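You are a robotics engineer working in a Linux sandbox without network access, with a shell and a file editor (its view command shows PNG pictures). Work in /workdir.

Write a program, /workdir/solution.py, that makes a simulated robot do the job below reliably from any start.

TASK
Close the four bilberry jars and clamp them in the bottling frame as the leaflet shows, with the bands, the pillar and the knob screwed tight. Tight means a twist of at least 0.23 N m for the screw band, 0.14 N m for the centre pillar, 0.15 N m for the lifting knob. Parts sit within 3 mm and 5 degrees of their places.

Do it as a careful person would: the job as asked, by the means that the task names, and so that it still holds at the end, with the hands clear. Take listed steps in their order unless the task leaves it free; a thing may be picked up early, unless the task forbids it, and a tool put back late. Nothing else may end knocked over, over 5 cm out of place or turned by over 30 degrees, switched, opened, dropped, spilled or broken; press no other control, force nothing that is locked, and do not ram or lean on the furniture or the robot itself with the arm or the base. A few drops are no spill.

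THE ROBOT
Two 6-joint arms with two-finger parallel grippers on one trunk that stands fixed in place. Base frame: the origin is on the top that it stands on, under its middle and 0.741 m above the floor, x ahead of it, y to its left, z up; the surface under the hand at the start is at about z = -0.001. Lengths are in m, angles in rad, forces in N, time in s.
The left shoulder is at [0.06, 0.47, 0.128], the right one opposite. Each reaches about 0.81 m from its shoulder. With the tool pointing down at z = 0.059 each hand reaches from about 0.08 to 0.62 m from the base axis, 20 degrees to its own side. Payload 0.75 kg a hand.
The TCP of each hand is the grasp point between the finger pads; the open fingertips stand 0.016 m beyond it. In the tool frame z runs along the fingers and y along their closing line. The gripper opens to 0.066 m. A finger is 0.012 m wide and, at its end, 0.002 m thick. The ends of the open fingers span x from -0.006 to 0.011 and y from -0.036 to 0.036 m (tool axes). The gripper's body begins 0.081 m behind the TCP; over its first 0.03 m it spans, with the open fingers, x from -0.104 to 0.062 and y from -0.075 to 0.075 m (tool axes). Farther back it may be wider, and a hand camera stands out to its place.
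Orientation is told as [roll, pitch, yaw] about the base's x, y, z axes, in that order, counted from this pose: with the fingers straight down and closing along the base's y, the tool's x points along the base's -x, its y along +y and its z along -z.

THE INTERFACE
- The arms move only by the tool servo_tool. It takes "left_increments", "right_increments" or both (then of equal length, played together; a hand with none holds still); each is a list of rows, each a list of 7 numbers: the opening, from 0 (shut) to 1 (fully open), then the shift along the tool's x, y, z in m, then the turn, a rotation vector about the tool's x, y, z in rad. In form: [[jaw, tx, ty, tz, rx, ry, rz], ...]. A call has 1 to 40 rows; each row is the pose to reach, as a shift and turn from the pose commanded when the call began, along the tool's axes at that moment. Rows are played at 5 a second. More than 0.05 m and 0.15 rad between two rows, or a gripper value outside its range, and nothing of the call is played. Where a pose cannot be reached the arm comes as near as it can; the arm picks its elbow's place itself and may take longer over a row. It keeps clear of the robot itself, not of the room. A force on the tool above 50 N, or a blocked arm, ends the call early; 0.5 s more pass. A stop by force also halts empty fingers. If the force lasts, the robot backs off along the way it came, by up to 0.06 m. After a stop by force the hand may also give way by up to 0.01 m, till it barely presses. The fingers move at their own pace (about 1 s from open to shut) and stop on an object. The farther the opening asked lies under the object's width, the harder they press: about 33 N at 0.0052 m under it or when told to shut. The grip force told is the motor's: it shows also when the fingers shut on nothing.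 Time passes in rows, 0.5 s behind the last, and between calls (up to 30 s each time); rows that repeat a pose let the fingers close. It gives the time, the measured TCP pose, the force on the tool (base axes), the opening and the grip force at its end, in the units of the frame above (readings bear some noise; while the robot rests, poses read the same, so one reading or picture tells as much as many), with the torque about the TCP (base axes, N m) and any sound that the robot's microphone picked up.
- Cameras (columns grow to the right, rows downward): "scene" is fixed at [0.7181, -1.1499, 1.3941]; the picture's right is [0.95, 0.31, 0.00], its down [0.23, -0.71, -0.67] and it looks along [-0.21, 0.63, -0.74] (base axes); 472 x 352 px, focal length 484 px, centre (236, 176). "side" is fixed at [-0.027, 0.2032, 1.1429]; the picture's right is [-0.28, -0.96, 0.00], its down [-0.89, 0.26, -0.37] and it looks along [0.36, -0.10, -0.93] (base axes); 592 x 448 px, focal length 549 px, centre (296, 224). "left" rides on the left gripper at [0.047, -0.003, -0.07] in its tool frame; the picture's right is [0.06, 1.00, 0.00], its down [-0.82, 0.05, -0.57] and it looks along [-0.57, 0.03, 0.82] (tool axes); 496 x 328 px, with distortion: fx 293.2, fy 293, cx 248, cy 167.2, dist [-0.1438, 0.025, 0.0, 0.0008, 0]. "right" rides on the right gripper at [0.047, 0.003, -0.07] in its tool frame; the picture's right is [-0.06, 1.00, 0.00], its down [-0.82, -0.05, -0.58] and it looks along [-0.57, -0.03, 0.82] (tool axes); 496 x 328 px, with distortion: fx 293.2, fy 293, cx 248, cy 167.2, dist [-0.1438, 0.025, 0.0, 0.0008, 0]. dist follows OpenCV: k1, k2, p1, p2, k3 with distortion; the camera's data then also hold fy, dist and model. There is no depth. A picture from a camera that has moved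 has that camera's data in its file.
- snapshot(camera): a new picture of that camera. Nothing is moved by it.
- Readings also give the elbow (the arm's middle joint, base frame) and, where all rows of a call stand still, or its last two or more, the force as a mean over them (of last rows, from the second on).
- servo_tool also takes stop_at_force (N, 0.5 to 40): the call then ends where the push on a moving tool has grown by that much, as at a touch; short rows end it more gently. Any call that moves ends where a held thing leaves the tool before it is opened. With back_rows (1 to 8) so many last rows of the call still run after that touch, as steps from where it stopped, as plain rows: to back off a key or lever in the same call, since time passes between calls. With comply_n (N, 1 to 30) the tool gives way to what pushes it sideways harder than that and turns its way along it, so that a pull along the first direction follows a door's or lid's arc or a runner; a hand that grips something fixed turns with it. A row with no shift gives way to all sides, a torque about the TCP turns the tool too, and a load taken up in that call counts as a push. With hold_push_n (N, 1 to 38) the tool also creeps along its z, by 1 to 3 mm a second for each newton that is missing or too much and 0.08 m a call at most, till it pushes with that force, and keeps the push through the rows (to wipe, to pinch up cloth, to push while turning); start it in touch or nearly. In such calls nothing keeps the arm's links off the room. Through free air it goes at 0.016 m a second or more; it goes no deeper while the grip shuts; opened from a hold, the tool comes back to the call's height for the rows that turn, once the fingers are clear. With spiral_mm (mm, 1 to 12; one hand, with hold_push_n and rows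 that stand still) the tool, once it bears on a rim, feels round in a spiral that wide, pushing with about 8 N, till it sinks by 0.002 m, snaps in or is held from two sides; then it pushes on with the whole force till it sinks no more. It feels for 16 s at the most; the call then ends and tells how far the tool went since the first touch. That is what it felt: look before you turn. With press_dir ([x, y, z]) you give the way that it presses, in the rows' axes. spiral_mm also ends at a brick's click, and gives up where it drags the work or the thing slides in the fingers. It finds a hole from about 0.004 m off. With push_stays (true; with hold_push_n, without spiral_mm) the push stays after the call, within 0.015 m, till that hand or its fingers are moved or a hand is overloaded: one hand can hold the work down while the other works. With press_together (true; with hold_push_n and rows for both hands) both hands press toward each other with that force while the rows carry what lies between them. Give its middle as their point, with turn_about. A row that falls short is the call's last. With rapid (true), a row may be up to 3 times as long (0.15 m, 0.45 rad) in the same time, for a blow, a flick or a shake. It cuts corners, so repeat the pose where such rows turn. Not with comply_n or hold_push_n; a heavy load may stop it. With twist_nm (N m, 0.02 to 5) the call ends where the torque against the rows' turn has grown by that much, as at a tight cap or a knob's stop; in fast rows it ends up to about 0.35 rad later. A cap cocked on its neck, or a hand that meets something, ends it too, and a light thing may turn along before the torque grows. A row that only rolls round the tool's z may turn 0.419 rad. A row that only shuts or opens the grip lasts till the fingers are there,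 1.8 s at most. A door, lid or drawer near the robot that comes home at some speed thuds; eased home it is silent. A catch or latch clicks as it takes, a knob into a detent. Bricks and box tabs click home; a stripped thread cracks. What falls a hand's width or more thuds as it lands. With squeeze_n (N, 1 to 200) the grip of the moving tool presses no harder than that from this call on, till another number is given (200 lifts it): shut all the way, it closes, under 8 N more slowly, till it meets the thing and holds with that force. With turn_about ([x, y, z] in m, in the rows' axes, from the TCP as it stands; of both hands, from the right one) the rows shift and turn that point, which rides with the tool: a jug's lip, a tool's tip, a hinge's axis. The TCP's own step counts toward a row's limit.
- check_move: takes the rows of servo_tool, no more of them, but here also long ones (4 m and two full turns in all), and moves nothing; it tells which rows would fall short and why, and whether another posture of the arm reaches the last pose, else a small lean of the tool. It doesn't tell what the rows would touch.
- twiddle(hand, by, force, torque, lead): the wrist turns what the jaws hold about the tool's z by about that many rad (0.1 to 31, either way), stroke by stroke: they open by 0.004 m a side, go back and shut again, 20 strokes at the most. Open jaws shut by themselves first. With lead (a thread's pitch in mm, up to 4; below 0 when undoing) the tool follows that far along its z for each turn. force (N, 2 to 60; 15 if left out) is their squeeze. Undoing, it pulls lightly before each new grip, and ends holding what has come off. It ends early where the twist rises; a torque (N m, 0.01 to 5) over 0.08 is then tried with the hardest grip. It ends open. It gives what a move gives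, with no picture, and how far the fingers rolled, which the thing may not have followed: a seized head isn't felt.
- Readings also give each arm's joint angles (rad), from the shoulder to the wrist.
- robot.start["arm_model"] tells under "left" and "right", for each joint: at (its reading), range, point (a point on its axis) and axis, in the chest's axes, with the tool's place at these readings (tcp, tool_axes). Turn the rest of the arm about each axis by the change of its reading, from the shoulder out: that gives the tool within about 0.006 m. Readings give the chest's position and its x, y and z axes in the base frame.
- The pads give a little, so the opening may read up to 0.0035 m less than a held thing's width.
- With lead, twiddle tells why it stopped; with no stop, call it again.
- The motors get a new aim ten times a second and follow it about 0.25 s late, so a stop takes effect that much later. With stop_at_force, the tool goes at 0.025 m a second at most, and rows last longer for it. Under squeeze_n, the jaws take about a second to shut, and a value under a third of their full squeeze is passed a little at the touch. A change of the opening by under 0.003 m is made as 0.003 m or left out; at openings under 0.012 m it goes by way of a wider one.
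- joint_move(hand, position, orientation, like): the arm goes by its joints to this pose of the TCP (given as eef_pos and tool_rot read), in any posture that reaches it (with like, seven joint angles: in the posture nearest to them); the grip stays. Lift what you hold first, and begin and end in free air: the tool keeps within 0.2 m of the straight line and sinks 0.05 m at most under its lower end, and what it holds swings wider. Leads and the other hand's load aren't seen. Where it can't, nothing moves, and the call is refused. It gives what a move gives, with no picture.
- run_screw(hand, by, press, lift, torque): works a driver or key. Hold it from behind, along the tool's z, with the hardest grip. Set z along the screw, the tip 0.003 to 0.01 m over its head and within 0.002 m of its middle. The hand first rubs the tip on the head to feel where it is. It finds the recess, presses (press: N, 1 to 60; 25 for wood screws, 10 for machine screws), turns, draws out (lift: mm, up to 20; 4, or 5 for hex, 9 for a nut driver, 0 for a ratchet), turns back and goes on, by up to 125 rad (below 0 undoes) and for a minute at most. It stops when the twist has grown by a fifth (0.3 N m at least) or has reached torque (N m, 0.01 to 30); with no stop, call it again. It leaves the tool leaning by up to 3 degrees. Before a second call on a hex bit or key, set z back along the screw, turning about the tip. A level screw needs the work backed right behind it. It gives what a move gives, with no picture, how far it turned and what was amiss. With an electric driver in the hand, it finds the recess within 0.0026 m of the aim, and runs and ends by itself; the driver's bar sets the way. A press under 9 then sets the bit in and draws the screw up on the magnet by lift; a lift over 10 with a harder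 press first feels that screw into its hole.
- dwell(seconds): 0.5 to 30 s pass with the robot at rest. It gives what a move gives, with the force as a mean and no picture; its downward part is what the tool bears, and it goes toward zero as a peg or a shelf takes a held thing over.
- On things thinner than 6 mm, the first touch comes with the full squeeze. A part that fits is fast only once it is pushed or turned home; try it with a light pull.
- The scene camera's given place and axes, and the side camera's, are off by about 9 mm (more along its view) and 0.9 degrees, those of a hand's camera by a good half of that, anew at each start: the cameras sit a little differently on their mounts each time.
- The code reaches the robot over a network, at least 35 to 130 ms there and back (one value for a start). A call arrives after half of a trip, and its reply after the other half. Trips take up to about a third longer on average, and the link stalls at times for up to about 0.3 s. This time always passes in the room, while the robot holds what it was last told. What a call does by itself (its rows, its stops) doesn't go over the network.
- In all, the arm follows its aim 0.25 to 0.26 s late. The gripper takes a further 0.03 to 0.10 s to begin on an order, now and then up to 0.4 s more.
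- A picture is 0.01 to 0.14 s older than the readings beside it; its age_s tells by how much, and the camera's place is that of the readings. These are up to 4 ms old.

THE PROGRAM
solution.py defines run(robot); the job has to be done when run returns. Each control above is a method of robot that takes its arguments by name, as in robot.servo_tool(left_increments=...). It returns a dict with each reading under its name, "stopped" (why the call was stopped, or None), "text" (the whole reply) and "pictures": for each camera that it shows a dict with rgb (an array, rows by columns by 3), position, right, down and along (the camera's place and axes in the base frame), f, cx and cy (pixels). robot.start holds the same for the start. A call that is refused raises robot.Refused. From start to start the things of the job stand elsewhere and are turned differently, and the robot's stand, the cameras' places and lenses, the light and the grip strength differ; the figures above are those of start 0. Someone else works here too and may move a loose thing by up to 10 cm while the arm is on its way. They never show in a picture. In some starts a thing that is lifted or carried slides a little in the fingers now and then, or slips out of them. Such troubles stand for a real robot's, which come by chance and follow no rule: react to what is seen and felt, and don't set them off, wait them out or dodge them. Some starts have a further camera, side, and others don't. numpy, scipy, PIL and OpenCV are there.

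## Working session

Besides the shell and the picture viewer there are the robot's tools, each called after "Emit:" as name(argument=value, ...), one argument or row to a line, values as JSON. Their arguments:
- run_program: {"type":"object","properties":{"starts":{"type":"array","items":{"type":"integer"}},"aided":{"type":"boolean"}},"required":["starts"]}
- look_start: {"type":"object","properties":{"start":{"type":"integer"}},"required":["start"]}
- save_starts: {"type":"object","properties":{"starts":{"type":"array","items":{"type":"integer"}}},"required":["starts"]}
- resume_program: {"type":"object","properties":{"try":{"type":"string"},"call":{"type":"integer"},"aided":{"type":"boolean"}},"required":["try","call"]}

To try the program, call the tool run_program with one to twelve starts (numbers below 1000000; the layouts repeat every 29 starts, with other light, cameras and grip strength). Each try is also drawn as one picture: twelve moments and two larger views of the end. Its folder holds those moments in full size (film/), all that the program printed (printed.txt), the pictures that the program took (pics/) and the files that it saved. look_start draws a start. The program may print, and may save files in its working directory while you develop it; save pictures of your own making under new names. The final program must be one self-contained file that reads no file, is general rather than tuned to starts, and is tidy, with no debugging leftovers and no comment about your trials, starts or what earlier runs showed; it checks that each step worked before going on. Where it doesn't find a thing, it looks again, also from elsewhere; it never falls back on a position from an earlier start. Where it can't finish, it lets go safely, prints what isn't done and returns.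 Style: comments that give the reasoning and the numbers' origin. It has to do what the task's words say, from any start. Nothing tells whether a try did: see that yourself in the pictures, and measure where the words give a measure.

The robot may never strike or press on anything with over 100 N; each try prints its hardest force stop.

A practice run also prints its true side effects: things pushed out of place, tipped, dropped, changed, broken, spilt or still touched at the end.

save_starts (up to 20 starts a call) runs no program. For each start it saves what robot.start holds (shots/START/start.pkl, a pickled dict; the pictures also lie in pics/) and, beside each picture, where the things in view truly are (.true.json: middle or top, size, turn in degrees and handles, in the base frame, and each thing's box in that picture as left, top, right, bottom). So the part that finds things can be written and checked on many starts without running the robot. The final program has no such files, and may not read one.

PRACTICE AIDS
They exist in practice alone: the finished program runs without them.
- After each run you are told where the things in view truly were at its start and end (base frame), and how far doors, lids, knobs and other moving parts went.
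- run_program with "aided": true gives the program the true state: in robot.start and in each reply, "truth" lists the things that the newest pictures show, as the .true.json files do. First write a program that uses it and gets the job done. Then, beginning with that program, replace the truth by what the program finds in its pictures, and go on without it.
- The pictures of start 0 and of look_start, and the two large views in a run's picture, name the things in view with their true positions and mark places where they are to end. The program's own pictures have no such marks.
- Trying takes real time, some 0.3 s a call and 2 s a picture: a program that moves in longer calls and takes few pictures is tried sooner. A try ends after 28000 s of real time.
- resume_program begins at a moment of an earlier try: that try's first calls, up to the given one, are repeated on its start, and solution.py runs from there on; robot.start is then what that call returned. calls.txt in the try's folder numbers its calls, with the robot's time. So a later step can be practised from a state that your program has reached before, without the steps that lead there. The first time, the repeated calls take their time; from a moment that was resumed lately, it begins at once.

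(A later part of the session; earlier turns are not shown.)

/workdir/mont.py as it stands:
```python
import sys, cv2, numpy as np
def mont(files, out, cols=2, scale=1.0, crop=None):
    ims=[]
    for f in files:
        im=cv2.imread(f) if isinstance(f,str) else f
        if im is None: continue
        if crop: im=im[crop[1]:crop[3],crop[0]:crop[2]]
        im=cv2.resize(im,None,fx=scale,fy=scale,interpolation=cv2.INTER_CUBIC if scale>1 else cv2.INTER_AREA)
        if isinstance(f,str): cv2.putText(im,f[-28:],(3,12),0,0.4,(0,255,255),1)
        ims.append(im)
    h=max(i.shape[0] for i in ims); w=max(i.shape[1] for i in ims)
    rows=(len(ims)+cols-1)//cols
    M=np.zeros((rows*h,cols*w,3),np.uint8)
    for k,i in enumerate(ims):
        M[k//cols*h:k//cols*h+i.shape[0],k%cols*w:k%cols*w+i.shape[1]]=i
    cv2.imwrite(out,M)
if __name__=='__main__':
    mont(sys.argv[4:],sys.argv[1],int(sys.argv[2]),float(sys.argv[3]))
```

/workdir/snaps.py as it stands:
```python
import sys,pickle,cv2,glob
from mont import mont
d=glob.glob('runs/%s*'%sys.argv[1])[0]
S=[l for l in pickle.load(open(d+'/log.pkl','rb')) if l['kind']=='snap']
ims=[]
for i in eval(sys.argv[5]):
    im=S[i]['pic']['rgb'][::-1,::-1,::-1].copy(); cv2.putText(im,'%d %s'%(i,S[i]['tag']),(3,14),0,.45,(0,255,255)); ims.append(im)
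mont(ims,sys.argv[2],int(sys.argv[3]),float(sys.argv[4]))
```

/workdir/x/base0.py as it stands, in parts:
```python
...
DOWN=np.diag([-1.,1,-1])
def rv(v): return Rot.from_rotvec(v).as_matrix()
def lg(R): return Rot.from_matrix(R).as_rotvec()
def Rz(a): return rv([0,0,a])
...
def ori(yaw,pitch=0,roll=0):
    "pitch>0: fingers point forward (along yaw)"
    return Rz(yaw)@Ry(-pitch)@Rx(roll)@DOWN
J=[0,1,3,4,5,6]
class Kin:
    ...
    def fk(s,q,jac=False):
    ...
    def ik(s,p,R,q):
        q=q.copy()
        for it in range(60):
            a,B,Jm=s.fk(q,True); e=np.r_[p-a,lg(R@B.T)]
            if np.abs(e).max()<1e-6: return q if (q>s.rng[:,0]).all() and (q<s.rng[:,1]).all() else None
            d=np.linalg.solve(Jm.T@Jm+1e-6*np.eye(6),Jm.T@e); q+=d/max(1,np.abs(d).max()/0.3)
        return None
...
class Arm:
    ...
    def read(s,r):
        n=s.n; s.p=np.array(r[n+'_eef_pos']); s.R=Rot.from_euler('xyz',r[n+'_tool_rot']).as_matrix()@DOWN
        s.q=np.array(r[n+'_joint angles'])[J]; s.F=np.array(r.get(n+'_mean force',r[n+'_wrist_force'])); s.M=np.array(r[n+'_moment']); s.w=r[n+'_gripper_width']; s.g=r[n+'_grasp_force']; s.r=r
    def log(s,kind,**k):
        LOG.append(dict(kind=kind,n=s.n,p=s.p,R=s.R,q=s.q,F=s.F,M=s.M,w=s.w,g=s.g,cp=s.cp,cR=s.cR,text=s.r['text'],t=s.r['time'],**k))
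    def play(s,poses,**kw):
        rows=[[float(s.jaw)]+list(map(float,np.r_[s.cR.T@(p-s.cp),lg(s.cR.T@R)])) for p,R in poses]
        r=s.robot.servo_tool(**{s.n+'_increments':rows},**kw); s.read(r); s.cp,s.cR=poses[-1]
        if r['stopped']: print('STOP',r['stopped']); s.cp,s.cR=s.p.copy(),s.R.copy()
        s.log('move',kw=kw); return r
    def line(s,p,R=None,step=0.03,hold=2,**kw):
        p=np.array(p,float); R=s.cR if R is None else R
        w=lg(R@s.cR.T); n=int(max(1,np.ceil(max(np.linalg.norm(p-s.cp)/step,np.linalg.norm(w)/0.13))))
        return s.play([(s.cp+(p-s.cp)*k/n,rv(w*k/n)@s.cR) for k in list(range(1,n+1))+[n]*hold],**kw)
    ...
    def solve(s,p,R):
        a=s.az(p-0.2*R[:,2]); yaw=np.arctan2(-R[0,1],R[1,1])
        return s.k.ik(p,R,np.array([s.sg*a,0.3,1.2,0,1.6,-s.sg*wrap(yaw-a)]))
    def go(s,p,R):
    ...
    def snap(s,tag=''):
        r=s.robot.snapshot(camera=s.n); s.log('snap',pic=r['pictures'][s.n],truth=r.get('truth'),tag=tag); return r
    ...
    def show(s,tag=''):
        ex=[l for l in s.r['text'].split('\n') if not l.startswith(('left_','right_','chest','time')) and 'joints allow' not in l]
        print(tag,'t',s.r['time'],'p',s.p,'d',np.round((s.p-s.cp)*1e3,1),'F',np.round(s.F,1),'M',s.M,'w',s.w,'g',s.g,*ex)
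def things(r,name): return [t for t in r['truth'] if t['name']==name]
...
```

```bash
cd /workdir; cat > t4.py <<'E'
from x.vis0 import *
np.set_printoptions(precision=1)
LG=[l for l in pickle.load(open('runs/004_start1/log.pkl','rb')) if l['kind']=='move' and l['n']=='left']
st=pickle.load(open('shots/1/start.pkl','rb')); K=Kin(st['arm_model']['left'],np.array([0,0,.128]))
p0=np.array(st['left_eef_pos']); R0=Rot.from_euler('xyz',st['left_tool_rot']).as_matrix()@DOWN
print(p0*1e3,np.array(st['left_tool_rot'])*1e3)
def sim(x,hp,hr):
    cp,cR=p0+x[:3],rv(x[3:6])@R0; mp,mR=p0,R0; R=R0; o=[]; q=K.at; sg=[];G=[]
    for l in LG:
        t=mR.T@(l['cp']-mp); w=lg(mR.T@l['cR']); mp,mR=l['cp'],l['cR']
        cp=cp+(R if hp else cR)@t; cR=rv((R if hr else cR)@w)@cR; R=l['R']
        Jm=K.fk(l['q'],True)[2]
        o.append(np.linalg.solve(Jm,np.r_[cp-l['p'],lg(cR@R.T)])); sg.append(np.clip((l['q']-q)/.01,-1,1)); q=l['q']; G.append(Jm[2]-0.1*np.cross(Jm[3:].T,R[:,2])[:,2])
    return np.array(o)*1e3,np.array(sg),np.array(G)
for hp in(0,1):
  for hr in(0,1):
    def res(x):
        o,sg,G=sim(x,hp,hr); return (o-sg*x[6:12]-G*x[12:18]).ravel()
    f=least_squares(res,np.zeros(18),loss='cauchy'); print(hp,hr,np.median(abs(f.fun.reshape(-1,6)),0),f.x[:6]*1e3,f.x[6:])
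    if not hp and not hr: x=f.x
o,sg,G=sim(x,0,0)
for a,b,g,l in list(zip(o,sg,G,LG))[:24]: print(a,b,g[1:3]*10,l['F'],l['M']*10)
E
python3 t4.py
```

```text
[327.6 135.4 217.8] [ 7.  7. -2.]
0 0 [2.6 3.7 4.  1.4 2.7 5.9] [ -0.6   0.7   8.3 -14.8 -11.8  -0.9] [      3.1      14.3       8.4      -0.8       6.3       4.8 -221151.6      40.6      25.8     179.8      95.8   -9173.2]
0 1 [ 4.2 13.  11.   4.   8.2  6.1] [ -0.3  -0.6  -4.  -53.2  -7.2   6.5] [       1.7        2.8        9.         0.9        6.8        1.  79631661.9       11.        11.5       38.5      130.3    -8683.1]
1 0 [2.2 4.8 3.7 1.4 3.5 5.4] [ -1.6   0.3   5.9 -12.4  -9.1   2. ] [      1.7      20.9       8.8      -1.8       4.        1.8 5046389.3      35.4      25.9     226.      332.4   67969.4]
1 1 [3.2 8.  8.8 5.9 8.1 5.3] [ -2.4   0.2   1.7 -53.5   1.8   3.5] [ 1.7e-01  1.0e+01  5.7e+00 -3.2e-01  6.9e+00 -2.1e-01  2.3e+10  1.1e+00  2.3e+01 -8.6e+01  3.3e+02  7.8e+04]
[  1.1 -40.1   7.3  -0.3  -5.6  -6.8] [ 1.  -1.   1.  -0.5 -1.  -1. ] [-3.8 -3. ] [ 5.9 -8.8  3.8] [ 1.9  1.1 -0.1]
[ -1.  -36.8   4.2  -1.5  -5.9   0.1] [ 1. -1.  1.  0. -1.  1.] [-3.6 -3. ] [ 4.7 -8.4  3.4] [ 1.7  1.5 -0.2]
[  3.5   1.2 -16.2  -1.3   3.7   2.6] [ 1.   1.  -1.  -0.2  0.6  1. ] [-3.7 -3. ] [-2.3  8.4 -4.9] [-1.6 -0.7  0.4]
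[  3.5   1.  -19.7  -0.5   9.1   4.5] [ 1.  1. -1.  0.  1.  1.] [-4.2 -3. ] [-2.3  9.6 -5.1] [-1.9 -0.9 -0.1]
[-2.6 -6.7 -8.2 -0.5  1.2  4.4] [-1.  1. -1.  0.  1.  1.] [-4.6 -3. ] [-4.4 10.7 -5.5] [-2.1 -0.8 -0.5]
[ -5.2 -38.9   1.    2.4   0.5  -6.8] [-1.  -1.   1.  -0.2 -1.  -1. ] [-4.  -2.9] [ 4.4 -9.6  1.1] [1.5 1.3 0.4]
[ -1.6 -38.4  -0.1   2.4  -2.9  -4. ] [ 1.  -1.   1.   0.  -0.7  1. ] [-3.9 -2.9] [ 4.3 -8.9  1. ] [ 1.9  0.8 -0.1]
[  2.4  -5.6 -15.8   0.4   4.2  -2.6] [ 1.  -0.1 -1.   0.2  0.5  1. ] [-3.9 -2.9] [-2.1  6.2 -3.4] [-2.2 -0.4 -0.2]
[ -1.3  -2.3 -18.4   1.9   7.9  -2.5] [ 1.   1.  -1.  -0.2  1.   1. ] [-4.1 -3. ] [-2.6  7.7 -2.4] [-0.2  0.7 -0.2]
[  1.   -2.2 -17.2  -2.7   6.    8.6] [-1.   1.  -1.   0.4  1.   1. ] [-4.3 -3. ] [-4.3  9.  -3. ] [-1.8 -1.5 -0.2]
[ -3.6 -23.8   0.1   3.1  -5.8 -13.2] [-1.  -1.   1.  -0.7 -1.  -1. ] [-2.6 -3.3] [ 2.7 -6.7  2.6] [2.1 1.3 0.2]
[ -1.4   8.1 -18.1  -3.8   0.9  -1.3] [ 1.  1. -1. -1.  1.  1.] [-3.7 -2.9] [-0.3  7.6 -3.4] [-2.2  0.4 -0.7]
[ -5.5  -1.1  -9.3   4.4   3.1 -11.6] [-1.   0.7 -1.   1.  -0.3 -1. ] [-3.7 -2.9] [-5.7  5.5 -3.4] [-0.4 -1.2  0.7]
[  2.7  -2.  -11.7   5.9   6.8   5.1] [ 1.  1. -1.  1.  1.  1.] [-4.2 -2.9] [-5.5  7.3 -3.8] [-1.  -1.5  0.5]
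[ 3.2 -1.   4.6 -6.  -5.6  3.8] [ 1.  1.  1. -1. -1.  1.] [-4.3 -2.8] [-0.1 -1.4  3.8] [1.9 0.5 0.8]
[  4.3 -23.4  -0.4  -1.6  -7.2   1.9] [-1. -1.  1.  1. -1. -1.] [-3.1 -3.3] [ 1.7 -7.4  2.2] [2.  0.3 0.4]
[-3.7 -2.2 -4.9  1.6 -1.7 -6.4] [-1.  1. -1.  1.  1. -1.] [-3.3 -3. ] [-6.3  3.6 -5.1] [-0.7 -2.4  0.2]
[-21.9 -20.8  10.6  -1.6  -6.6 -34.3] [ 1.  -1.   1.  -0.2 -1.  -1. ] [-1.6 -3. ] [ 4.1 -3.7  3.4] [1.2 1.8 0.3]
[-2.  10.4  0.2 -1.3 -8.4 -5.1] [-1.   1.   1.   0.2 -1.  -1. ] [-1.8 -2.9] [-1.  -0.4  3.9] [1.6 2.1 0.3]
[ -0.1   1.9 -14.7  -1.8   9.9  -3.9] [ 0.2  1.  -1.  -0.3  1.   0.2] [-2.4 -2.4] [-4.1  4.5 -2.2] [-1.8 -1.8 -0.2]
[ -3.8 -22.4  -2.7   0.    2.2  -7.5] [ 0.3 -1.   1.  -0.2 -1.   0.3] [-2.1 -2.7] [ 5.  -4.7  2. ] [1.3 2.2 0. ]
[  2.6   0.5 -19.    0.1   6.2   6.9] [-1.  1. -1.  1.  1.  1.] [-2.9 -3. ] [-6.2  1.5 -4.9] [ 0.  -2.2 -0.2]
[  3.6  -3.6 -12.7   3.1   0.7   1.2] [-1.   1.  -1.   0.2 -1.  -1. ] [-4.2 -3. ] [-8.5 -2.1 -2. ] [0.  2.4 0. ]
[  4.2   7.9 -24.8   3.3  -0.6   1.1] [ 0.5  1.  -0.9  0.  -1.   0.2] [-4.6 -2.8] [-9.3 -1.6 -0.1] [ 0.2  2.4 -0.2]
```

```bash
cd /workdir; cat >> t4.py <<'E'
print()
np.set_printoptions(precision=2)
tau=[]
for l in LG:
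    p,R,Jm=K.fk(l['q'],True); Jw=Jm.copy(); Jw[:3]+=np.cross(Jm[3:].T,-0.1997*R[:,2]).T
    tau.append(-Jw.T@np.r_[l['F'],l['M']])
tau=np.array(tau)
for hp in (0,1):
    def res(x):
        o,sg,G=sim(x,hp,0); return (o-tau*x[6:12]-G*x[12:18]*[0,1,1,0,0,0]).ravel()
    f=least_squares(res,np.zeros(18),loss='cauchy'); print(hp,np.median(abs(f.fun.reshape(-1,6)),0),f.x[:6]*1e3,f.x[6:])
    if not hp: x=f.x
o,sg,G=sim(x,0,0)
for a,b,t in list(zip(o,sg,tau))[:30]: print(np.round(a,1),b,t)
E
python3 t4.py | tail -32
```

```text
0 [2.61 2.35 4.35 1.84 4.07 4.69] [ -1.05   0.38   8.1  -14.3  -10.85  -3.24] [      18.5        12.72        8.02       17.93       26.21      262.69 -1261852.12       34.42       19.65        0.          0.          0.  ]
1 [2.37 3.93 4.14 2.   4.81 5.69] [ -1.41   0.33   5.39 -11.21  -8.31   3.68] [  15.77   13.29    8.59   -6.36   21.08   39.47 2271.     19.34   21.44    0.      0.      0.  ]
[  2.  -39.8   7.3   0.3  -5.   -8.4] [ 1.   -1.    1.   -0.46 -1.   -1.  ] [ 0.16 -1.88  0.91  0.   -0.22  0.01]
[ -0.3 -36.7   4.4  -0.9  -5.2  -1.5] [ 1. -1.  1.  0. -1.  1.] [ 0.23 -1.85  0.82 -0.06 -0.22  0.02]
[  4.3   1.1 -15.8  -0.5   4.2   1. ] [ 1.   1.  -1.  -0.2  0.6  1. ] [ 0.24  1.01 -1.24  0.02  0.17 -0.04]
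[  4.5   0.8 -19.1   0.3   9.5   3.2] [ 1.  1. -1.  0.  1.  1.] [ 0.26  1.08 -1.12  0.03  0.21  0.01]
[-1.5 -6.9 -7.5  0.3  1.5  3.3] [-1.  1. -1.  0.  1.  1.] [-0.26  1.23 -0.93 -0.    0.22  0.05]
[ -4.2 -38.8   1.4   3.1   0.9  -8.3] [-1.  -1.   1.  -0.2 -1.  -1. ] [-0.2  -2.05  0.84 -0.05 -0.19 -0.04]
[ -0.5 -38.5   0.3   3.1  -2.5  -5.5] [ 1.  -1.   1.   0.  -0.7  1. ] [ 0.07 -1.99  0.77  0.01 -0.21  0.01]
[  3.5  -5.8 -15.2   1.1   4.7  -4.1] [ 1.  -0.1 -1.   0.2  0.5  1. ] [ 0.15  0.35 -1.2  -0.04  0.22  0.02]
[ -0.1  -2.5 -17.8   2.6   8.2  -3.9] [ 1.   1.  -1.  -0.2  1.   1. ] [ 0.12  0.84 -1.17 -0.07 -0.01  0.02]
[  2.2  -2.4 -16.6  -2.    6.3   7.3] [-1.   1.  -1.   0.4  1.   1. ] [-0.25  1.19 -1.13  0.07  0.22  0.02]
[ -3.6 -24.    0.1   5.   -4.8 -16.3] [-1.  -1.   1.  -0.7 -1.  -1. ] [-0.06 -1.35  0.99 -0.03 -0.24 -0.03]
[ -0.4   7.5 -17.3  -3.1   0.9  -2.8] [ 1.  1. -1. -1.  1.  1.] [ 0.04  0.9  -1.03 -0.05  0.23  0.  ]
[ -4.5  -0.4  -9.6   4.5   4.2 -12.7] [-1.   0.7 -1.   1.  -0.3 -1. ] [ 0.02  0.91 -1.12  0.05  0.13 -0.04]
[  3.8  -1.5 -11.7   6.2   7.8   4.1] [ 1.  1. -1.  1.  1.  1.] [ 0.21  1.06 -0.96  0.05  0.18  0.01]
[ 4.6 -2.   6.  -5.2 -6.   2.8] [ 1.  1.  1. -1. -1.  1.] [ 0.03  1.15  0.97 -0.06 -0.2   0.  ]
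[  4.7 -23.7  -0.2  -0.   -6.5  -0.5] [-1. -1.  1.  1. -1. -1.] [-0.11 -1.52  0.82  0.02 -0.2  -0.02]
[-2.7 -1.  -5.8  1.7 -0.9 -7.8] [-1.  1. -1.  1.  1. -1.] [-0.01  0.91 -1.13  0.06  0.24 -0.02]
[-23.  -20.3  10.1  -1.2  -5.5 -37.7] [ 1.  -1.   1.  -0.2 -1.  -1. ] [ 0.11 -1.01  0.94 -0.05 -0.21 -0.03]
[-2.5 10.6 -0.2 -0.9 -7.3 -8.1] [-1.   1.   1.   0.2 -1.  -1. ] [-0.14  0.48  0.8  -0.05 -0.26 -0.03]
[  0.6   2.3 -14.8  -2.2  10.7  -5.7] [ 0.2  1.  -1.  -0.3  1.   0.2] [ 0.02  0.78 -1.07  0.01  0.25  0.02]
[ -3.7 -21.9  -3.1  -0.1   3.2  -9.8] [ 0.3 -1.   1.  -0.2 -1.   0.3] [ 0.1  -1.3   0.88 -0.07 -0.25  0.01]
[  3.9   2.1 -20.2  -0.2   7.    5.8] [-1.  1. -1.  1.  1.  1.] [ 0.01  0.81 -1.15  0.05  0.21  0.02]
[  5.6  -1.8 -14.7   2.4   1.9   1. ] [-1.   1.  -1.   0.2 -1.  -1. ] [-0.1   0.98 -1.24  0.05 -0.24 -0.  ]
[  6.1   9.4 -26.7   2.5   0.6   0.9] [ 0.5  1.  -0.9  0.  -1.   0.2] [ 0.18  0.94 -1.35  0.07 -0.23  0.02]
[  -1.8  -34.1    9.   546.5  -18.  -553.6] [ 0.9 -1.   1.   1.  -1.  -1. ] [-0.09 -1.69  0.95  0.03 -0.27  0.03]
[  0.8  -4.9 -10.    0.3   0.2  -7.6] [-0.4  1.  -1.  -1.   1.   1. ] [ 0.05  1.52 -0.55  0.03  0.24 -0.03]
[  4.1 -49.9  17.4  -0.9 -12.6  -6.1] [ 1.  -1.   1.  -0.5 -1.   1. ] [ 0.06 -1.75  0.86 -0.01 -0.24  0.03]
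[ -5.4 -13.2   5.1   0.9 -21.7 -14.7] [-1.   1.  -1.  -0.2 -1.  -1. ] [-0.13  1.16 -1.1  -0.03 -0.24 -0.05]
[  6.3 -22.1  17.7  -5.4 -10.9   4.2] [ 1.   1.  -1.   0.3  1.   1. ] [ 0.05  1.47 -0.14 -0.04  0.23  0.02]
[  7.3 -52.6  20.5 -14.5 -10.2  15.5] [ 1. -1.  1. -1. -1.  1.] [ 0.16 -2.14  0.78 -0.02 -0.25  0.02]
```

```bash
cd /workdir; cat > t5.py <<'E'
from x.vis0 import *
import json
np.set_printoptions(precision=3)
SL=np.array([.06,.47]);SR=np.array([.06,-.47])
for s in range(29):
    T=json.load(open(f'shots/{s}/pics/000_side.true.json'))['things']
    f=T[0]; c=np.array(f['centre'][:2]); R=Rz(np.radians(f['yaw']))[:2,:2]
    P=c+np.array([[1,1],[1,-1],[-1,1],[-1,-1]])*.056@R.T
    dl=np.linalg.norm(P-SL,axis=1); dr=np.linalg.norm(P-SR,axis=1); o=np.argsort(dl)
    D=lambda n,S:[np.linalg.norm(np.array(t['centre'][:2])-S) for t in T if t['name']==n]
    print(s,'L',dl[o],'R',dr[o],'ctr %.3f'%np.linalg.norm(c-SL),'worst %.3f'%np.minimum(dl,dr).max(),'jarL %.2f-%.2f ringR %.2f ringL %.2f discR %.2f-%.2f plate %.2f'%(min(D('bilberry jar',SL)),max(D('bilberry jar',SL)),max(D('sealing ring',SR)),max(D('sealing ring',SL)),min(D('glass disc',SR)),max(D('glass disc',SR)),D('keeper plate',SL)[0]))
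E
python3 t5.py
```

```text
0 L [0.437 0.479 0.546 0.58 ] R [0.594 0.662 0.504 0.584] ctr 0.508 worst 0.580 jarL 0.20-0.45 ringR 0.60 ringL 0.74 discR 0.30-0.51 plate 0.22
1 L [0.347 0.382 0.458 0.485] R [0.622 0.667 0.517 0.571] ctr 0.414 worst 0.485 jarL 0.20-0.46 ringR 0.53 ringL 0.70 discR 0.30-0.62 plate 0.47
2 L [0.509 0.544 0.619 0.648] R [0.541 0.619 0.461 0.551] ctr 0.577 worst 0.551 jarL 0.30-0.43 ringR 0.58 ringL 0.79 discR 0.32-0.67 plate 0.20
3 L [0.484 0.525 0.592 0.627] R [0.546 0.614 0.456 0.535] ctr 0.554 worst 0.535 jarL 0.26-0.55 ringR 0.56 ringL 0.77 discR 0.26-0.61 plate 0.21
4 L [0.33  0.371 0.441 0.472] R [0.619 0.639 0.508 0.532] ctr 0.399 worst 0.472 jarL 0.33-0.56 ringR 0.54 ringL 0.75 discR 0.25-0.40 plate 0.36
5 L [0.336 0.414 0.43  0.494] R [0.682 0.711 0.573 0.607] ctr 0.415 worst 0.494 jarL 0.28-0.53 ringR 0.58 ringL 0.64 discR 0.30-0.53 plate 0.29
6 L [0.407 0.475 0.506 0.562] R [0.645 0.697 0.544 0.606] ctr 0.484 worst 0.562 jarL 0.29-0.56 ringR 0.61 ringL 0.72 discR 0.40-0.66 plate 0.31
7 L [0.484 0.526 0.592 0.627] R [0.536 0.6   0.443 0.518] ctr 0.554 worst 0.526 jarL 0.23-0.63 ringR 0.56 ringL 0.76 discR 0.37-0.49 plate 0.28
8 L [0.405 0.475 0.503 0.56 ] R [0.643 0.692 0.541 0.598] ctr 0.482 worst 0.560 jarL 0.18-0.37 ringR 0.63 ringL 0.72 discR 0.18-0.71 plate 0.25
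9 L [0.445 0.52  0.539 0.602] R [0.584 0.617 0.475 0.515] ctr 0.524 worst 0.520 jarL 0.37-0.56 ringR 0.49 ringL 0.75 discR 0.26-0.60 plate 0.30
10 L [0.373 0.38  0.485 0.49 ] R [0.585 0.644 0.488 0.558] ctr 0.428 worst 0.490 jarL 0.16-0.47 ringR 0.62 ringL 0.71 discR 0.31-0.60 plate 0.25
11 L [0.416 0.463 0.523 0.562] R [0.6   0.659 0.503 0.572] ctr 0.488 worst 0.562 jarL 0.20-0.31 ringR 0.62 ringL 0.70 discR 0.21-0.41 plate 0.21
12 L [0.449 0.518 0.547 0.605] R [0.606 0.656 0.504 0.563] ctr 0.527 worst 0.563 jarL 0.23-0.55 ringR 0.56 ringL 0.79 discR 0.32-0.67 plate 0.23
13 L [0.442 0.525 0.53  0.601] R [0.593 0.617 0.482 0.511] ctr 0.522 worst 0.525 jarL 0.20-0.52 ringR 0.47 ringL 0.78 discR 0.17-0.46 plate 0.42
14 L [0.42  0.499 0.511 0.578] R [0.658 0.548 0.686 0.581] ctr 0.499 worst 0.578 jarL 0.31-0.61 ringR 0.55 ringL 0.72 discR 0.25-0.56 plate 0.45
15 L [0.396 0.468 0.493 0.552] R [0.675 0.73  0.576 0.639] ctr 0.474 worst 0.552 jarL 0.15-0.41 ringR 0.63 ringL 0.72 discR 0.44-0.77 plate 0.40
16 L [0.369 0.437 0.468 0.524] R [0.698 0.586 0.709 0.599] ctr 0.446 worst 0.524 jarL 0.20-0.59 ringR 0.58 ringL 0.70 discR 0.42-0.57 plate 0.44
17 L [0.416 0.477 0.518 0.568] R [0.631 0.689 0.534 0.601] ctr 0.492 worst 0.568 jarL 0.18-0.63 ringR 0.58 ringL 0.78 discR 0.30-0.63 plate 0.26
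18 L [0.346 0.416 0.444 0.501] R [0.644 0.666 0.533 0.559] ctr 0.423 worst 0.501 jarL 0.21-0.50 ringR 0.54 ringL 0.69 discR 0.17-0.48 plate 0.26
19 L [0.421 0.465 0.53  0.565] R [0.597 0.66  0.503 0.576] ctr 0.492 worst 0.565 jarL 0.23-0.51 ringR 0.61 ringL 0.71 discR 0.23-0.58 plate 0.32
20 L [0.453 0.531 0.545 0.611] R [0.587 0.62  0.478 0.518] ctr 0.532 worst 0.531 jarL 0.34-0.63 ringR 0.52 ringL 0.78 discR 0.25-0.60 plate 0.27
21 L [0.292 0.375 0.384 0.45 ] R [0.709 0.725 0.597 0.616] ctr 0.371 worst 0.450 jarL 0.20-0.49 ringR 0.57 ringL 0.63 discR 0.34-0.62 plate 0.35
22 L [0.461 0.538 0.553 0.619] R [0.618 0.666 0.515 0.572] ctr 0.540 worst 0.572 jarL 0.28-0.50 ringR 0.59 ringL 0.78 discR 0.40-0.71 plate 0.38
23 L [0.478 0.558 0.567 0.636] R [0.602 0.645 0.497 0.548] ctr 0.557 worst 0.558 jarL 0.28-0.47 ringR 0.54 ringL 0.77 discR 0.24-0.62 plate 0.28
24 L [0.296 0.357 0.4   0.447] R [0.674 0.695 0.562 0.588] ctr 0.371 worst 0.447 jarL 0.33-0.55 ringR 0.55 ringL 0.69 discR 0.28-0.55 plate 0.33
25 L [0.434 0.505 0.53  0.59 ] R [0.628 0.679 0.527 0.587] ctr 0.512 worst 0.587 jarL 0.14-0.56 ringR 0.58 ringL 0.74 discR 0.31-0.64 plate 0.38
26 L [0.468 0.552 0.555 0.627] R [0.631 0.677 0.527 0.581] ctr 0.548 worst 0.581 jarL 0.18-0.46 ringR 0.57 ringL 0.75 discR 0.17-0.51 plate 0.33
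27 L [0.254 0.33  0.352 0.411] R [0.707 0.703 0.596 0.591] ctr 0.332 worst 0.411 jarL 0.15-0.39 ringR 0.51 ringL 0.58 discR 0.18-0.58 plate 0.32
28 L [0.375 0.431 0.48  0.525] R [0.732 0.62  0.742 0.632] ctr 0.449 worst 0.525 jarL 0.22-0.57 ringR 0.59 ringL 0.69 discR 0.23-0.47 plate 0.32
```

```bash
cd /workdir
cat > x/e2.py <<'E'
def main(robot):
    L=Arm(robot,'left'); Rr=Arm(robot,'right'); S=robot.start
    fr=np.array(things(S,'bottling frame')[0]['centre'])
    for A,B,yaw in((L,Rr,0),(Rr,L,0.7)):
        B.go([0.35,B.sh[1],0.25],ori(0))
        A.go([0.5,0.1 if A is L else -0.03,0.2],ori(yaw*.5,0.5))
        for j in (1,0.8,0.6,0.4,0.2,0):
            A.jaw=j; A.line(A.cp,hold=4); A.snap('jaw'); A.show('jaw')
        A.jaw=1
    A=Rr
    def dither(tag):
        q=A.k.ik(A.cp,A.cR,A.q); amp=np.array([10,35,20,8,14,10])*1e-3
        P=[A.k.fk(q+amp*(-1)**(k//2)*(1-(k//2)/18)) for k in range(36)]+[(A.cp,A.cR)]*3
        A.play(P); print(tag,(q-A.q)*1e3,A.F)
    A.go([0.4,-0.3,0.2],ori(0.4)); dither('a'); dither('a')
    p0,R0=A.cp,A.cR
    for k in range(3):
        for i in range(3): A.line(p0+[0,0.25,0.1]); A.line(p0)
        dither('trans')
    for k in range(3):
        for i in range(2): A.line(p0,Rz(2)@R0); A.line(p0+[0,0,.05]); A.line(p0+[0,0,.05],R0); A.line(p0)
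        dither('rot')
    r=robot.joint_move(hand='right',position=list(p0),orientation=[0,0,0.4]); A.read(r); dither('jm')
    for rad in (0.2,0.3,0.4,0.5,0.57):
        A.go(A.sh*[1,1,0]+[rad*np.cos(.4),rad*np.sin(.4),0.1],ori(0.4)); dither('rad%.2f'%rad)
    # contact with the table
    A.go([0.5,-0.24,0.06],ori(0.5))
    for z in np.r_[np.arange(0.03,-0.035,-0.004),np.arange(-0.03,0.045,0.008)]:
        A.line([0.5,-0.24,z]); print('%.3f'%z,A.p,A.F,np.round((A.k.ik(A.cp,A.cR,A.q)-A.q)*1e3))
E
cat x/base0.py x/e2.py > solution.py
```

```text
(no output)
```

Emit:
run_program(
  starts=[1],
  aided=true,
)

```text
start 1: the program crashed; ended at 265 s after 89 calls; force stops 0; side effects: none; picture: runs/005_start1/film.png
truly, at the start (base frame, m): bottling frame middle [0.236, 0.095, 0.018], turned -171.0 degrees; bilberry jar middle [0.396, 0.354, 0.036], turned -115.0 degrees; sealing ring middle [0.233, -0.083, 0.021], turned -97.0 degrees; glass disc middle [0.119, -0.07, 0.001], turned 112.0 degrees; bilberry jar middle [0.195, 0.328, 0.036], turned 53.0 degrees; sealing ring middle [0.306, -0.092, 0.021], turned -97.0 degrees; glass disc middle [0.213, -0.21, 0.001], turned -129.0 degrees; bilberry jar middle [0.509, 0.389, 0.036], turned 122.0 degrees; sealing ring middle [0.38, -0.1, 0.021], turned -97.0 degrees; glass disc middle [0.482, -0.021, 0.001], turned -20.0 degrees; bilberry jar middle [0.429, 0.221, 0.036], turned 69.0 degrees; sealing ring middle [0.453, -0.109, 0.021], turned -97.0 degrees; glass disc middle [0.399, -0.357, 0.001], turned -169.0 degrees; keeper plate middle [0.522, 0.566, 0.006], turned -168.0 degrees; screw band middle [0.321, -0.183, 0.005], turned -98.0 degrees; screw band middle [0.249, -0.342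, 0.005], turned -133.0 degrees
truly, at the end (base frame, m): bottling frame middle [0.236, 0.095, 0.018], turned -171.0 degrees; bilberry jar middle [0.396, 0.354, 0.036], turned -115.0 degrees; sealing ring middle [0.233, -0.083, 0.021], turned -97.0 degrees; glass disc middle [0.119, -0.07, 0.001], turned 112.0 degrees; bilberry jar middle [0.195, 0.328, 0.036], turned 53.0 degrees; sealing ring middle [0.306, -0.092, 0.021], turned -97.0 degrees; glass disc middle [0.213, -0.21, 0.001], turned -129.0 degrees; bilberry jar middle [0.509, 0.389, 0.036], turned 122.0 degrees; sealing ring middle [0.38, -0.1, 0.021], turned -97.0 degrees; glass disc middle [0.482, -0.021, 0.001], turned -20.0 degrees; bilberry jar middle [0.429, 0.221, 0.036], turned 69.0 degrees; sealing ring middle [0.453, -0.109, 0.021], turned -97.0 degrees; glass disc middle [0.399, -0.357, 0.001], turned -169.0 degrees; keeper plate middle [0.522, 0.566, 0.006], turned -168.0 degrees; screw band middle [0.321, -0.183, 0.005], turned -98.0 degrees; screw band middle [0.249, -0.342, 0.005], turned -133.0 degrees
.2] M [-0.07  0.18 -0.04] w 0.0529 g 0.0
jaw t 30.7 p [ 0.5    -0.0318  0.2006] d [ 0.  -1.8  0.6] F [0.7 0.2 1.8] M [-0.15  0.14  0.  ] w 0.04 g 0.0
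jaw t 32.6 p [ 0.5001 -0.0316  0.1971] d [ 0.1 -1.6 -2.9] F [5.5 5.9 4.2] M [-0.15  0.15 -0.03] w 0.0259 g 0.0
jaw t 34.4 p [ 0.4999 -0.0318  0.197 ] d [-0.1 -1.8 -3. ] F [-5.2 -6.5 -3. ] M [ 0.11 -0.12  0.02] w 0.013 g 0.1
jaw t 36.2 p [ 0.4999 -0.0318  0.197 ] d [-0.1 -1.8 -3. ] F [-6.4 -7.4 -3.8] M [ 0.12 -0.1   0.01] w 0.0 g 18.2
a [ 0.6939  2.4726 -7.1881 -4.9084  2.1634 -0.0289] [-1.76 -0.78 -1.49]
a [ 2.6939 -4.5273 -0.1882 -6.9084 -1.8366  3.9711] [-1.53 -0.38 -2.19]
trans [ 170.6939   67.4726 -173.1881  -11.9084  101.1634  174.9711] [2.69 0.83 1.21]
trans [ 161.6939   67.4726 -175.1881  -11.9084  105.1634  161.9711] [1.67 0.69 0.21]
trans [ 165.6939   69.4726 -178.1881   -9.9084  106.1634  168.9711] [-1.22  0.13 -0.39]
rot [ 168.6939   62.4726 -171.1881  -11.9084  101.1634  170.9712] [2.15 0.42 0.77]
rot [ 165.694    62.4726 -173.1881   -9.9084   98.1634  170.9712] [-2.86 -0.21 -3.02]
rot [ 166.6939   63.4726 -173.1881   -9.9084  103.1634  168.9712] [4.86 1.49 1.4 ]
jm [ -0.3061 -18.5273  -9.1882   0.0916   2.1634  -3.0289] [2.19 0.74 0.17]
rad0.20 [  0.191  -10.9407  -5.8259   0.0587   0.2164  -2.5452] [ 1.52  1.   -0.85]
rad0.30 [ -0.8965 -14.4715  -5.9514  -1.9396   1.8726  -2.6344] [-0.63  0.37 -0.03]
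rad0.40 [  2.0598 -22.232   -3.902    2.055   -0.4163   2.327 ] [-0.66 -0.52 -1.18]
Traceback (most recent call last):
  File "solution.py", line 81, in run
    try: main(robot)
         ~~~~^^^^^^^
  File "solution.py", line 107, in main
    A.go(A.sh*[1,1,0]+[rad*np.cos(.4),rad*np.sin(.4),0.1],ori(0.4)); dither('rad%.2f'%rad)
                                                                     ~~~~~~^^^^^^^^^^^^^^^
  File "solution.py", line 96, in dither
    A.play(P); print(tag,(q-A.q)*1e3,A.F)
    ~~~~~~^^^
  File "solution.py", line 49, in play
    r=s.robot.servo_tool(**{s.n+'_increments':rows},**kw); s.read(r); s.cp,s.cR=poses[-1]
Refused: row 3 steps farther than a row can; nothing moved
```

```bash
cd /workdir; head -42 runs/005*/printed.txt | cut -c1-170; python3 snaps.py 005 tmp/a.png 3 1.2 "[0,2,5,6,9,11]"
```

```text
jaw t 7.5 p [0.4969 0.1013 0.2049] d [-3.1  1.3  4.9] F [-9.5  9.6 -3.6] M [0.1  0.22 0.1 ] w 0.0661 g 0.0
jaw t 9.3 p [0.4982 0.1017 0.2052] d [-1.8  1.7  5.2] F [-9.4  9.6 -3.7] M [0.13 0.07 0.09] w 0.0529 g 0.1
jaw t 11.2 p [0.4985 0.1013 0.2054] d [-1.5  1.3  5.4] F [-4.7  4.3 -1.1] M [0.17 0.13 0.09] w 0.04 g 0.1
jaw t 13.0 p [0.4991 0.1004 0.206 ] d [-0.9  0.4  6. ] F [-1.5  1.4  1.3] M [0.19 0.19 0.09] w 0.0259 g 0.0
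jaw t 14.8 p [0.4996 0.1009 0.2063] d [-0.4  0.9  6.3] F [-0.7  0.7  1.4] M [0.11 0.16 0.07] w 0.013 g 0.1
jaw t 16.7 p [0.4991 0.1014 0.2062] d [-0.9  1.4  6.2] F [-8.4  9.  -4.3] M [-0.15 -0.19 -0.01] w 0.0 g 18.3
jaw t 27.1 p [ 0.4986 -0.0334  0.2005] d [-1.4 -3.4  0.5] F [-10.  -12.   -4.7] M [-0.13  0.17 -0.01] w 0.0661 g 0.0
jaw t 28.9 p [ 0.4999 -0.0318  0.1995] d [-0.1 -1.8 -0.5] F [2.6 2.4 3.2] M [-0.07  0.18 -0.04] w 0.0529 g 0.0
jaw t 30.7 p [ 0.5    -0.0318  0.2006] d [ 0.  -1.8  0.6] F [0.7 0.2 1.8] M [-0.15  0.14  0.  ] w 0.04 g 0.0
jaw t 32.6 p [ 0.5001 -0.0316  0.1971] d [ 0.1 -1.6 -2.9] F [5.5 5.9 4.2] M [-0.15  0.15 -0.03] w 0.0259 g 0.0
jaw t 34.4 p [ 0.4999 -0.0318  0.197 ] d [-0.1 -1.8 -3. ] F [-5.2 -6.5 -3. ] M [ 0.11 -0.12  0.02] w 0.013 g 0.1
jaw t 36.2 p [ 0.4999 -0.0318  0.197 ] d [-0.1 -1.8 -3. ] F [-6.4 -7.4 -3.8] M [ 0.12 -0.1   0.01] w 0.0 g 18.2
a [ 0.6939  2.4726 -7.1881 -4.9084  2.1634 -0.0289] [-1.76 -0.78 -1.49]
a [ 2.6939 -4.5273 -0.1882 -6.9084 -1.8366  3.9711] [-1.53 -0.38 -2.19]
trans [ 170.6939   67.4726 -173.1881  -11.9084  101.1634  174.9711] [2.69 0.83 1.21]
trans [ 161.6939   67.4726 -175.1881  -11.9084  105.1634  161.9711] [1.67 0.69 0.21]
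trans [ 165.6939   69.4726 -178.1881   -9.9084  106.1634  168.9711] [-1.22  0.13 -0.39]
rot [ 168.6939   62.4726 -171.1881  -11.9084  101.1634  170.9712] [2.15 0.42 0.77]
rot [ 165.694    62.4726 -173.1881   -9.9084   98.1634  170.9712] [-2.86 -0.21 -3.02]
rot [ 166.6939   63.4726 -173.1881   -9.9084  103.1634  168.9712] [4.86 1.49 1.4 ]
jm [ -0.3061 -18.5273  -9.1882   0.0916   2.1634  -3.0289] [2.19 0.74 0.17]
rad0.20 [  0.191  -10.9407  -5.8259   0.0587   0.2164  -2.5452] [ 1.52  1.   -0.85]
rad0.30 [ -0.8965 -14.4715  -5.9514  -1.9396   1.8726  -2.6344] [-0.63  0.37 -0.03]
rad0.40 [  2.0598 -22.232   -3.902    2.055   -0.4163   2.327 ] [-0.66 -0.52 -1.18]
Traceback (most recent call last):
  File "solution.py", line 81, in run
    try: main(robot)
         ~~~~^^^^^^^
  File "solution.py", line 107, in main
    A.go(A.sh*[1,1,0]+[rad*np.cos(.4),rad*np.sin(.4),0.1],ori(0.4)); dither('rad%.2f'%rad)
                                                                     ~~~~~~^^^^^^^^^^^^^^^
  File "solution.py", line 96, in dither
    A.play(P); print(tag,(q-A.q)*1e3,A.F)
    ~~~~~~^^^
  File "solution.py", line 49, in play
    r=s.robot.servo_tool(**{s.n+'_increments':rows},**kw); s.read(r); s.cp,s.cR=poses[-1]
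```

View /workdir/tmp/a.png

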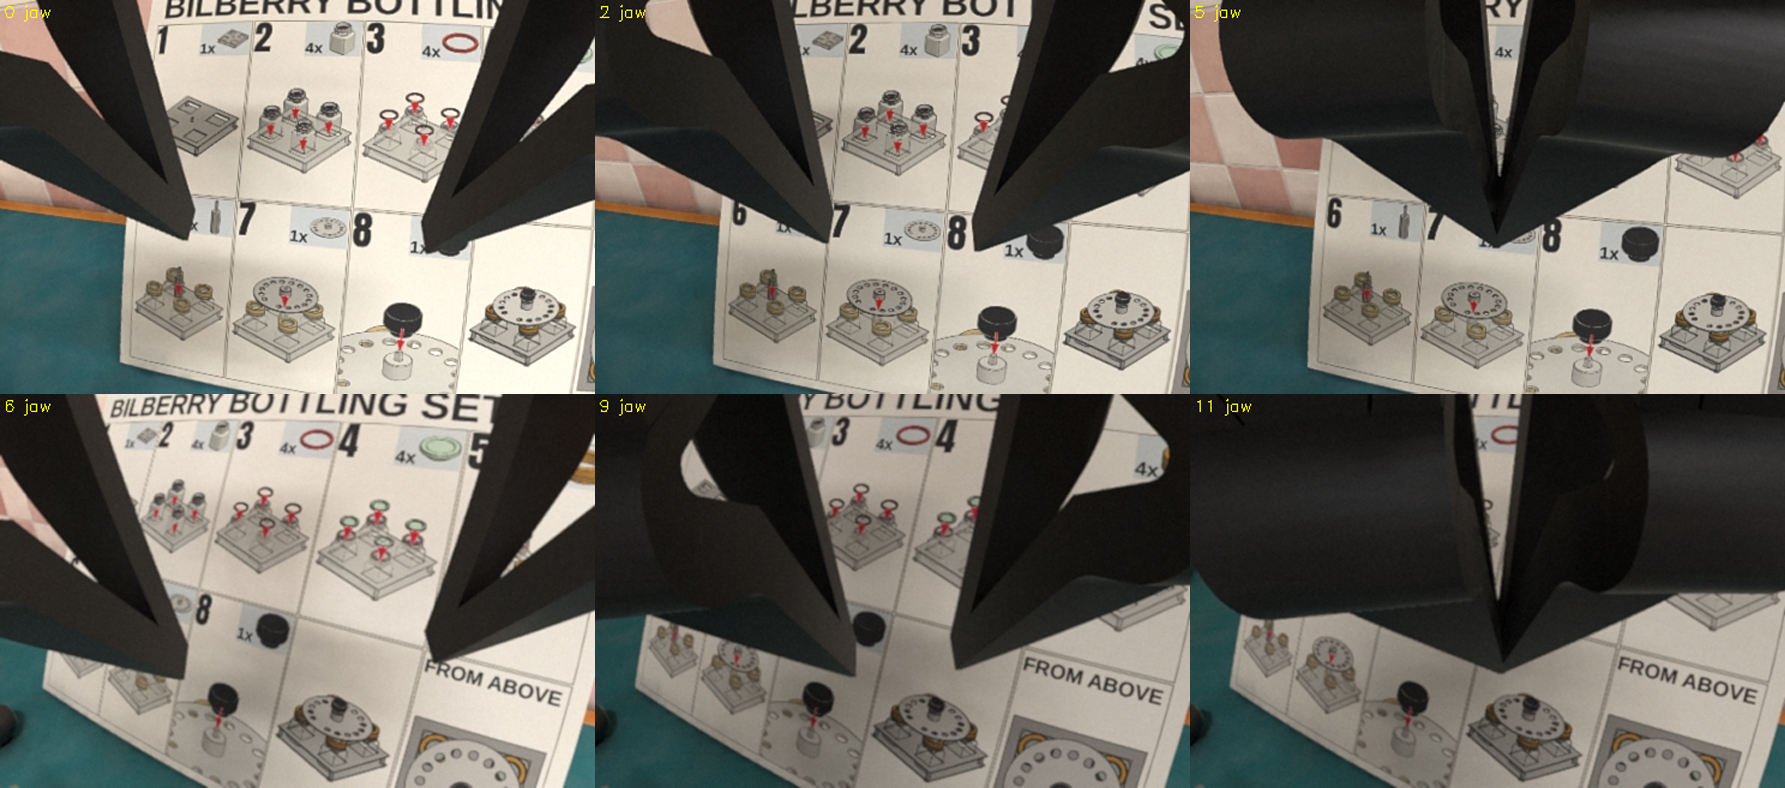

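```bash
cd /workdir; cat > x/e3.py <<'E'
def main(robot):
    A=Arm(robot,'right')
    p0=np.array([0.5,-0.24,0.1])
    r=robot.joint_move(hand='right',position=list(p0),orientation=[0,0,0.5]); A.read(r); A.cp,A.cR=p0,ori(0.5)
    q0=A.k.ik(A.cp,A.cR,A.q)
    def sh(tag):
        p,R,Jm=A.k.fk(A.q,True); Jm[:3]+=np.cross(Jm[3:].T,-0.1997*R[:,2]).T
        print(tag,'cmd',np.round((A.k.ik(A.cp,A.cR,A.q)-q0)*1e3).astype(int),'q',np.round((A.q-q0)*1e3).astype(int),'tau',np.round(-Jm.T@np.r_[A.F,A.M],2),'d',np.round((A.p-A.cp)*1e3,1))
    sh('jm')
    for k in range(3): A.read(robot.dwell(seconds=1)); sh('dwell')
    for k in range(4): A.line(A.cp,hold=0); sh('hold1')
    for k in range(4): A.line(A.cp,hold=8); sh('hold9')
    u=np.array([1,2,2,1,1,1])*2e-3
    for k in list(range(1,9))+list(range(7,-9,-1)): A.play([A.k.fk(q0+k*u)]); sh('ramp')
    for k in range(3): A.line(A.cp,hold=8); sh('hold9')
    A.line([0.5,-0.24,0.03],ori(0.5),step=0.01); sh('down')
    for z in np.r_[np.arange(0.026,-0.02,-0.004),np.arange(-0.014,0.045,0.008)]:
        A.line([0.5,-0.24,z],hold=1); sh('z %.3f %.4f F %.1f'%(z,A.p[2],A.F[2]))
    A.line([0.5,-0.24,0.035],hold=1)
    r=A.line([0.5,-0.24,-0.01],step=0.003,hold=0,stop_at_force=5); A.show()
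E
cat x/base0.py x/e3.py > solution.py
```

```text
(no output)
```

Emit:
run_program(
  starts=[1],
  aided=true,
)

```text
start 1: the program ran to its end; ended at 70 s after 62 calls; force stops 0; side effects: none; picture: runs/006_start1/film.png
truly, at the start (base frame, m): bottling frame middle [0.236, 0.095, 0.018], turned -171.0 degrees; bilberry jar middle [0.396, 0.354, 0.036], turned -115.0 degrees; sealing ring middle [0.233, -0.083, 0.021], turned -97.0 degrees; glass disc middle [0.119, -0.07, 0.001], turned 112.0 degrees; bilberry jar middle [0.195, 0.328, 0.036], turned 53.0 degrees; sealing ring middle [0.306, -0.092, 0.021], turned -97.0 degrees; glass disc middle [0.213, -0.21, 0.001], turned -129.0 degrees; bilberry jar middle [0.509, 0.389, 0.036], turned 122.0 degrees; sealing ring middle [0.38, -0.1, 0.021], turned -97.0 degrees; glass disc middle [0.482, -0.021, 0.001], turned -20.0 degrees; bilberry jar middle [0.429, 0.221, 0.036], turned 69.0 degrees; sealing ring middle [0.453, -0.109, 0.021], turned -97.0 degrees; glass disc middle [0.399, -0.357, 0.001], turned -169.0 degrees; keeper plate middle [0.522, 0.566, 0.006], turned -168.0 degrees; screw band middle [0.321, -0.183, 0.005], turned -98.0 degrees; screw band middle [0.249, -0.342, 0.005], turned -133.0 degrees
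truly, at the end (base frame, m): bottling frame middle [0.236, 0.095, 0.018], turned -171.0 degrees; bilberry jar middle [0.396, 0.354, 0.036], turned -115.0 degrees; sealing ring middle [0.233, -0.083, 0.021], turned -97.0 degrees; glass disc middle [0.119, -0.07, 0.001], turned 112.0 degrees; bilberry jar middle [0.195, 0.328, 0.036], turned 53.0 degrees; sealing ring middle [0.306, -0.092, 0.021], turned -97.0 degrees; glass disc middle [0.213, -0.21, 0.001], turned -129.0 degrees; bilberry jar middle [0.509, 0.389, 0.036], turned 122.0 degrees; sealing ring middle [0.38, -0.1, 0.021], turned -97.0 degrees; glass disc middle [0.482, -0.021, 0.001], turned -20.0 degrees; bilberry jar middle [0.429, 0.221, 0.036], turned 69.0 degrees; sealing ring middle [0.453, -0.109, 0.021], turned -97.0 degrees; glass disc middle [0.399, -0.357, 0.001], turned -169.0 degrees; keeper plate middle [0.522, 0.566, 0.006], turned -168.0 degrees; screw band middle [0.321, -0.183, 0.005], turned -98.0 degrees; screw band middle [0.249, -0.342, 0.005], turned -133.0 degrees
1] tau [ 0.72 11.41  5.19 -0.47 -0.52  0.35] d [-0.2 -0.9  9.3]
z -0.002 0.0112 F 27.5 cmd [   0  120  149    0 -269    0] q [  -2   97  143    3 -244  -26] tau [ 0.41 13.59  5.97 -0.56 -0.63  0.44] d [-0.1 -0.8 13.2]
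z -0.006 0.0112 F 31.9 cmd [   0  126  153    0 -279    0] q [  -4   95  145    5 -247  -32] tau [ 0.56 15.89  6.77 -0.64 -0.7   0.54] d [ 0.2 -0.7 17.2]
z -0.010 0.0111 F 36.2 cmd [   0  133  156    0 -288    0] q [  -4   95  145    5 -249  -37] tau [ 0.71 18.08  7.52 -0.76 -0.84  0.64] d [ 0.3 -0.6 21.1]
z -0.014 0.0111 F 39.2 cmd [   0  139  158    0 -297    0] q [  -4   95  147    5 -251  -42] tau [ 0.66 19.71  7.88 -0.82 -0.91  0.73] d [ 0.4 -0.5 25.1]
z -0.018 0.0110 F 45.0 cmd [   0  146  161    0 -307    0] q [  -4   92  152    7 -257  -44] tau [ 0.3  22.58  9.22 -1.   -0.98  0.72] d [ 0.4 -0.5 29. ]
z -0.014 0.0111 F 40.7 cmd [   0  139  158    0 -297    0] q [  -4   92  152    7 -257  -46] tau [ 1.15 20.93  8.26 -0.84 -0.62  0.76] d [ 0.4 -0.5 25.1]
z -0.006 0.0112 F 31.6 cmd [   0  126  153    0 -279    0] q [  -4   92  152    7 -257  -46] tau [ 0.86 16.43  6.29 -0.7  -0.41  0.61] d [ 0.4 -0.5 17.2]
z 0.002 0.0114 F 22.2 cmd [   0  114  146    0 -260    0] q [  -4   92  152    7 -256  -35] tau [ 0.48 11.96  4.53 -0.51  0.01  0.42] d [ 0.2 -0.7  9.4]
z 0.010 0.0116 F 9.4 cmd [   0  101  139    0 -240    0] q [  -4   95  145    7 -242  -11] tau [ 0.46  5.54  1.61 -0.28  0.15  0.08] d [-0.6 -1.   1.6]
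z 0.018 0.0116 F 0.5 cmd [   0   90  131    0 -220    0] q [  -4   99  138    5 -224   -2] tau [-0.14  1.21 -0.9  -0.05  0.16  0.03] d [-2.4 -1.5 -6.4]
z 0.026 0.0138 F -1.5 cmd [   0   79  122    0 -200    0] q [  -4   97  131    5 -203   -2] tau [ 0.22  0.11 -1.09 -0.06  0.22 -0.05] d [ -4.   -2.4 -12.2]
z 0.034 0.0157 F -2.8 cmd [   0   68  112    0 -180    0] q [  -4   97  124    5 -184   -2] tau [ 0.26 -0.69 -1.23 -0.05  0.22 -0.01] d [ -5.6  -3.1 -18.3]
z 0.042 0.0196 F -3.1 cmd [   0   58  102    0 -159    0] q [  -4   97  112    5 -162   -2] tau [ 0.36 -1.1  -0.95 -0.06  0.21 -0.02] d [ -6.   -3.3 -22.4]
STOP stopped in row 10 (right hand): the force on the tool changed by as much as was asked; the commanded pose now lies on the row's line, as far along as the tool got
 t 70.3 p [ 0.4986 -0.2408  0.0118] d [0. 0. 0.] F [ 0.2 -0.3  6.3] M [0.3  0.03 0.11] w 0.0661 g 0.0 stopped in row 10 (right hand): the force on the tool changed by as much as was asked; the commanded pose now lies on the row's line, as far along as the tool got
```

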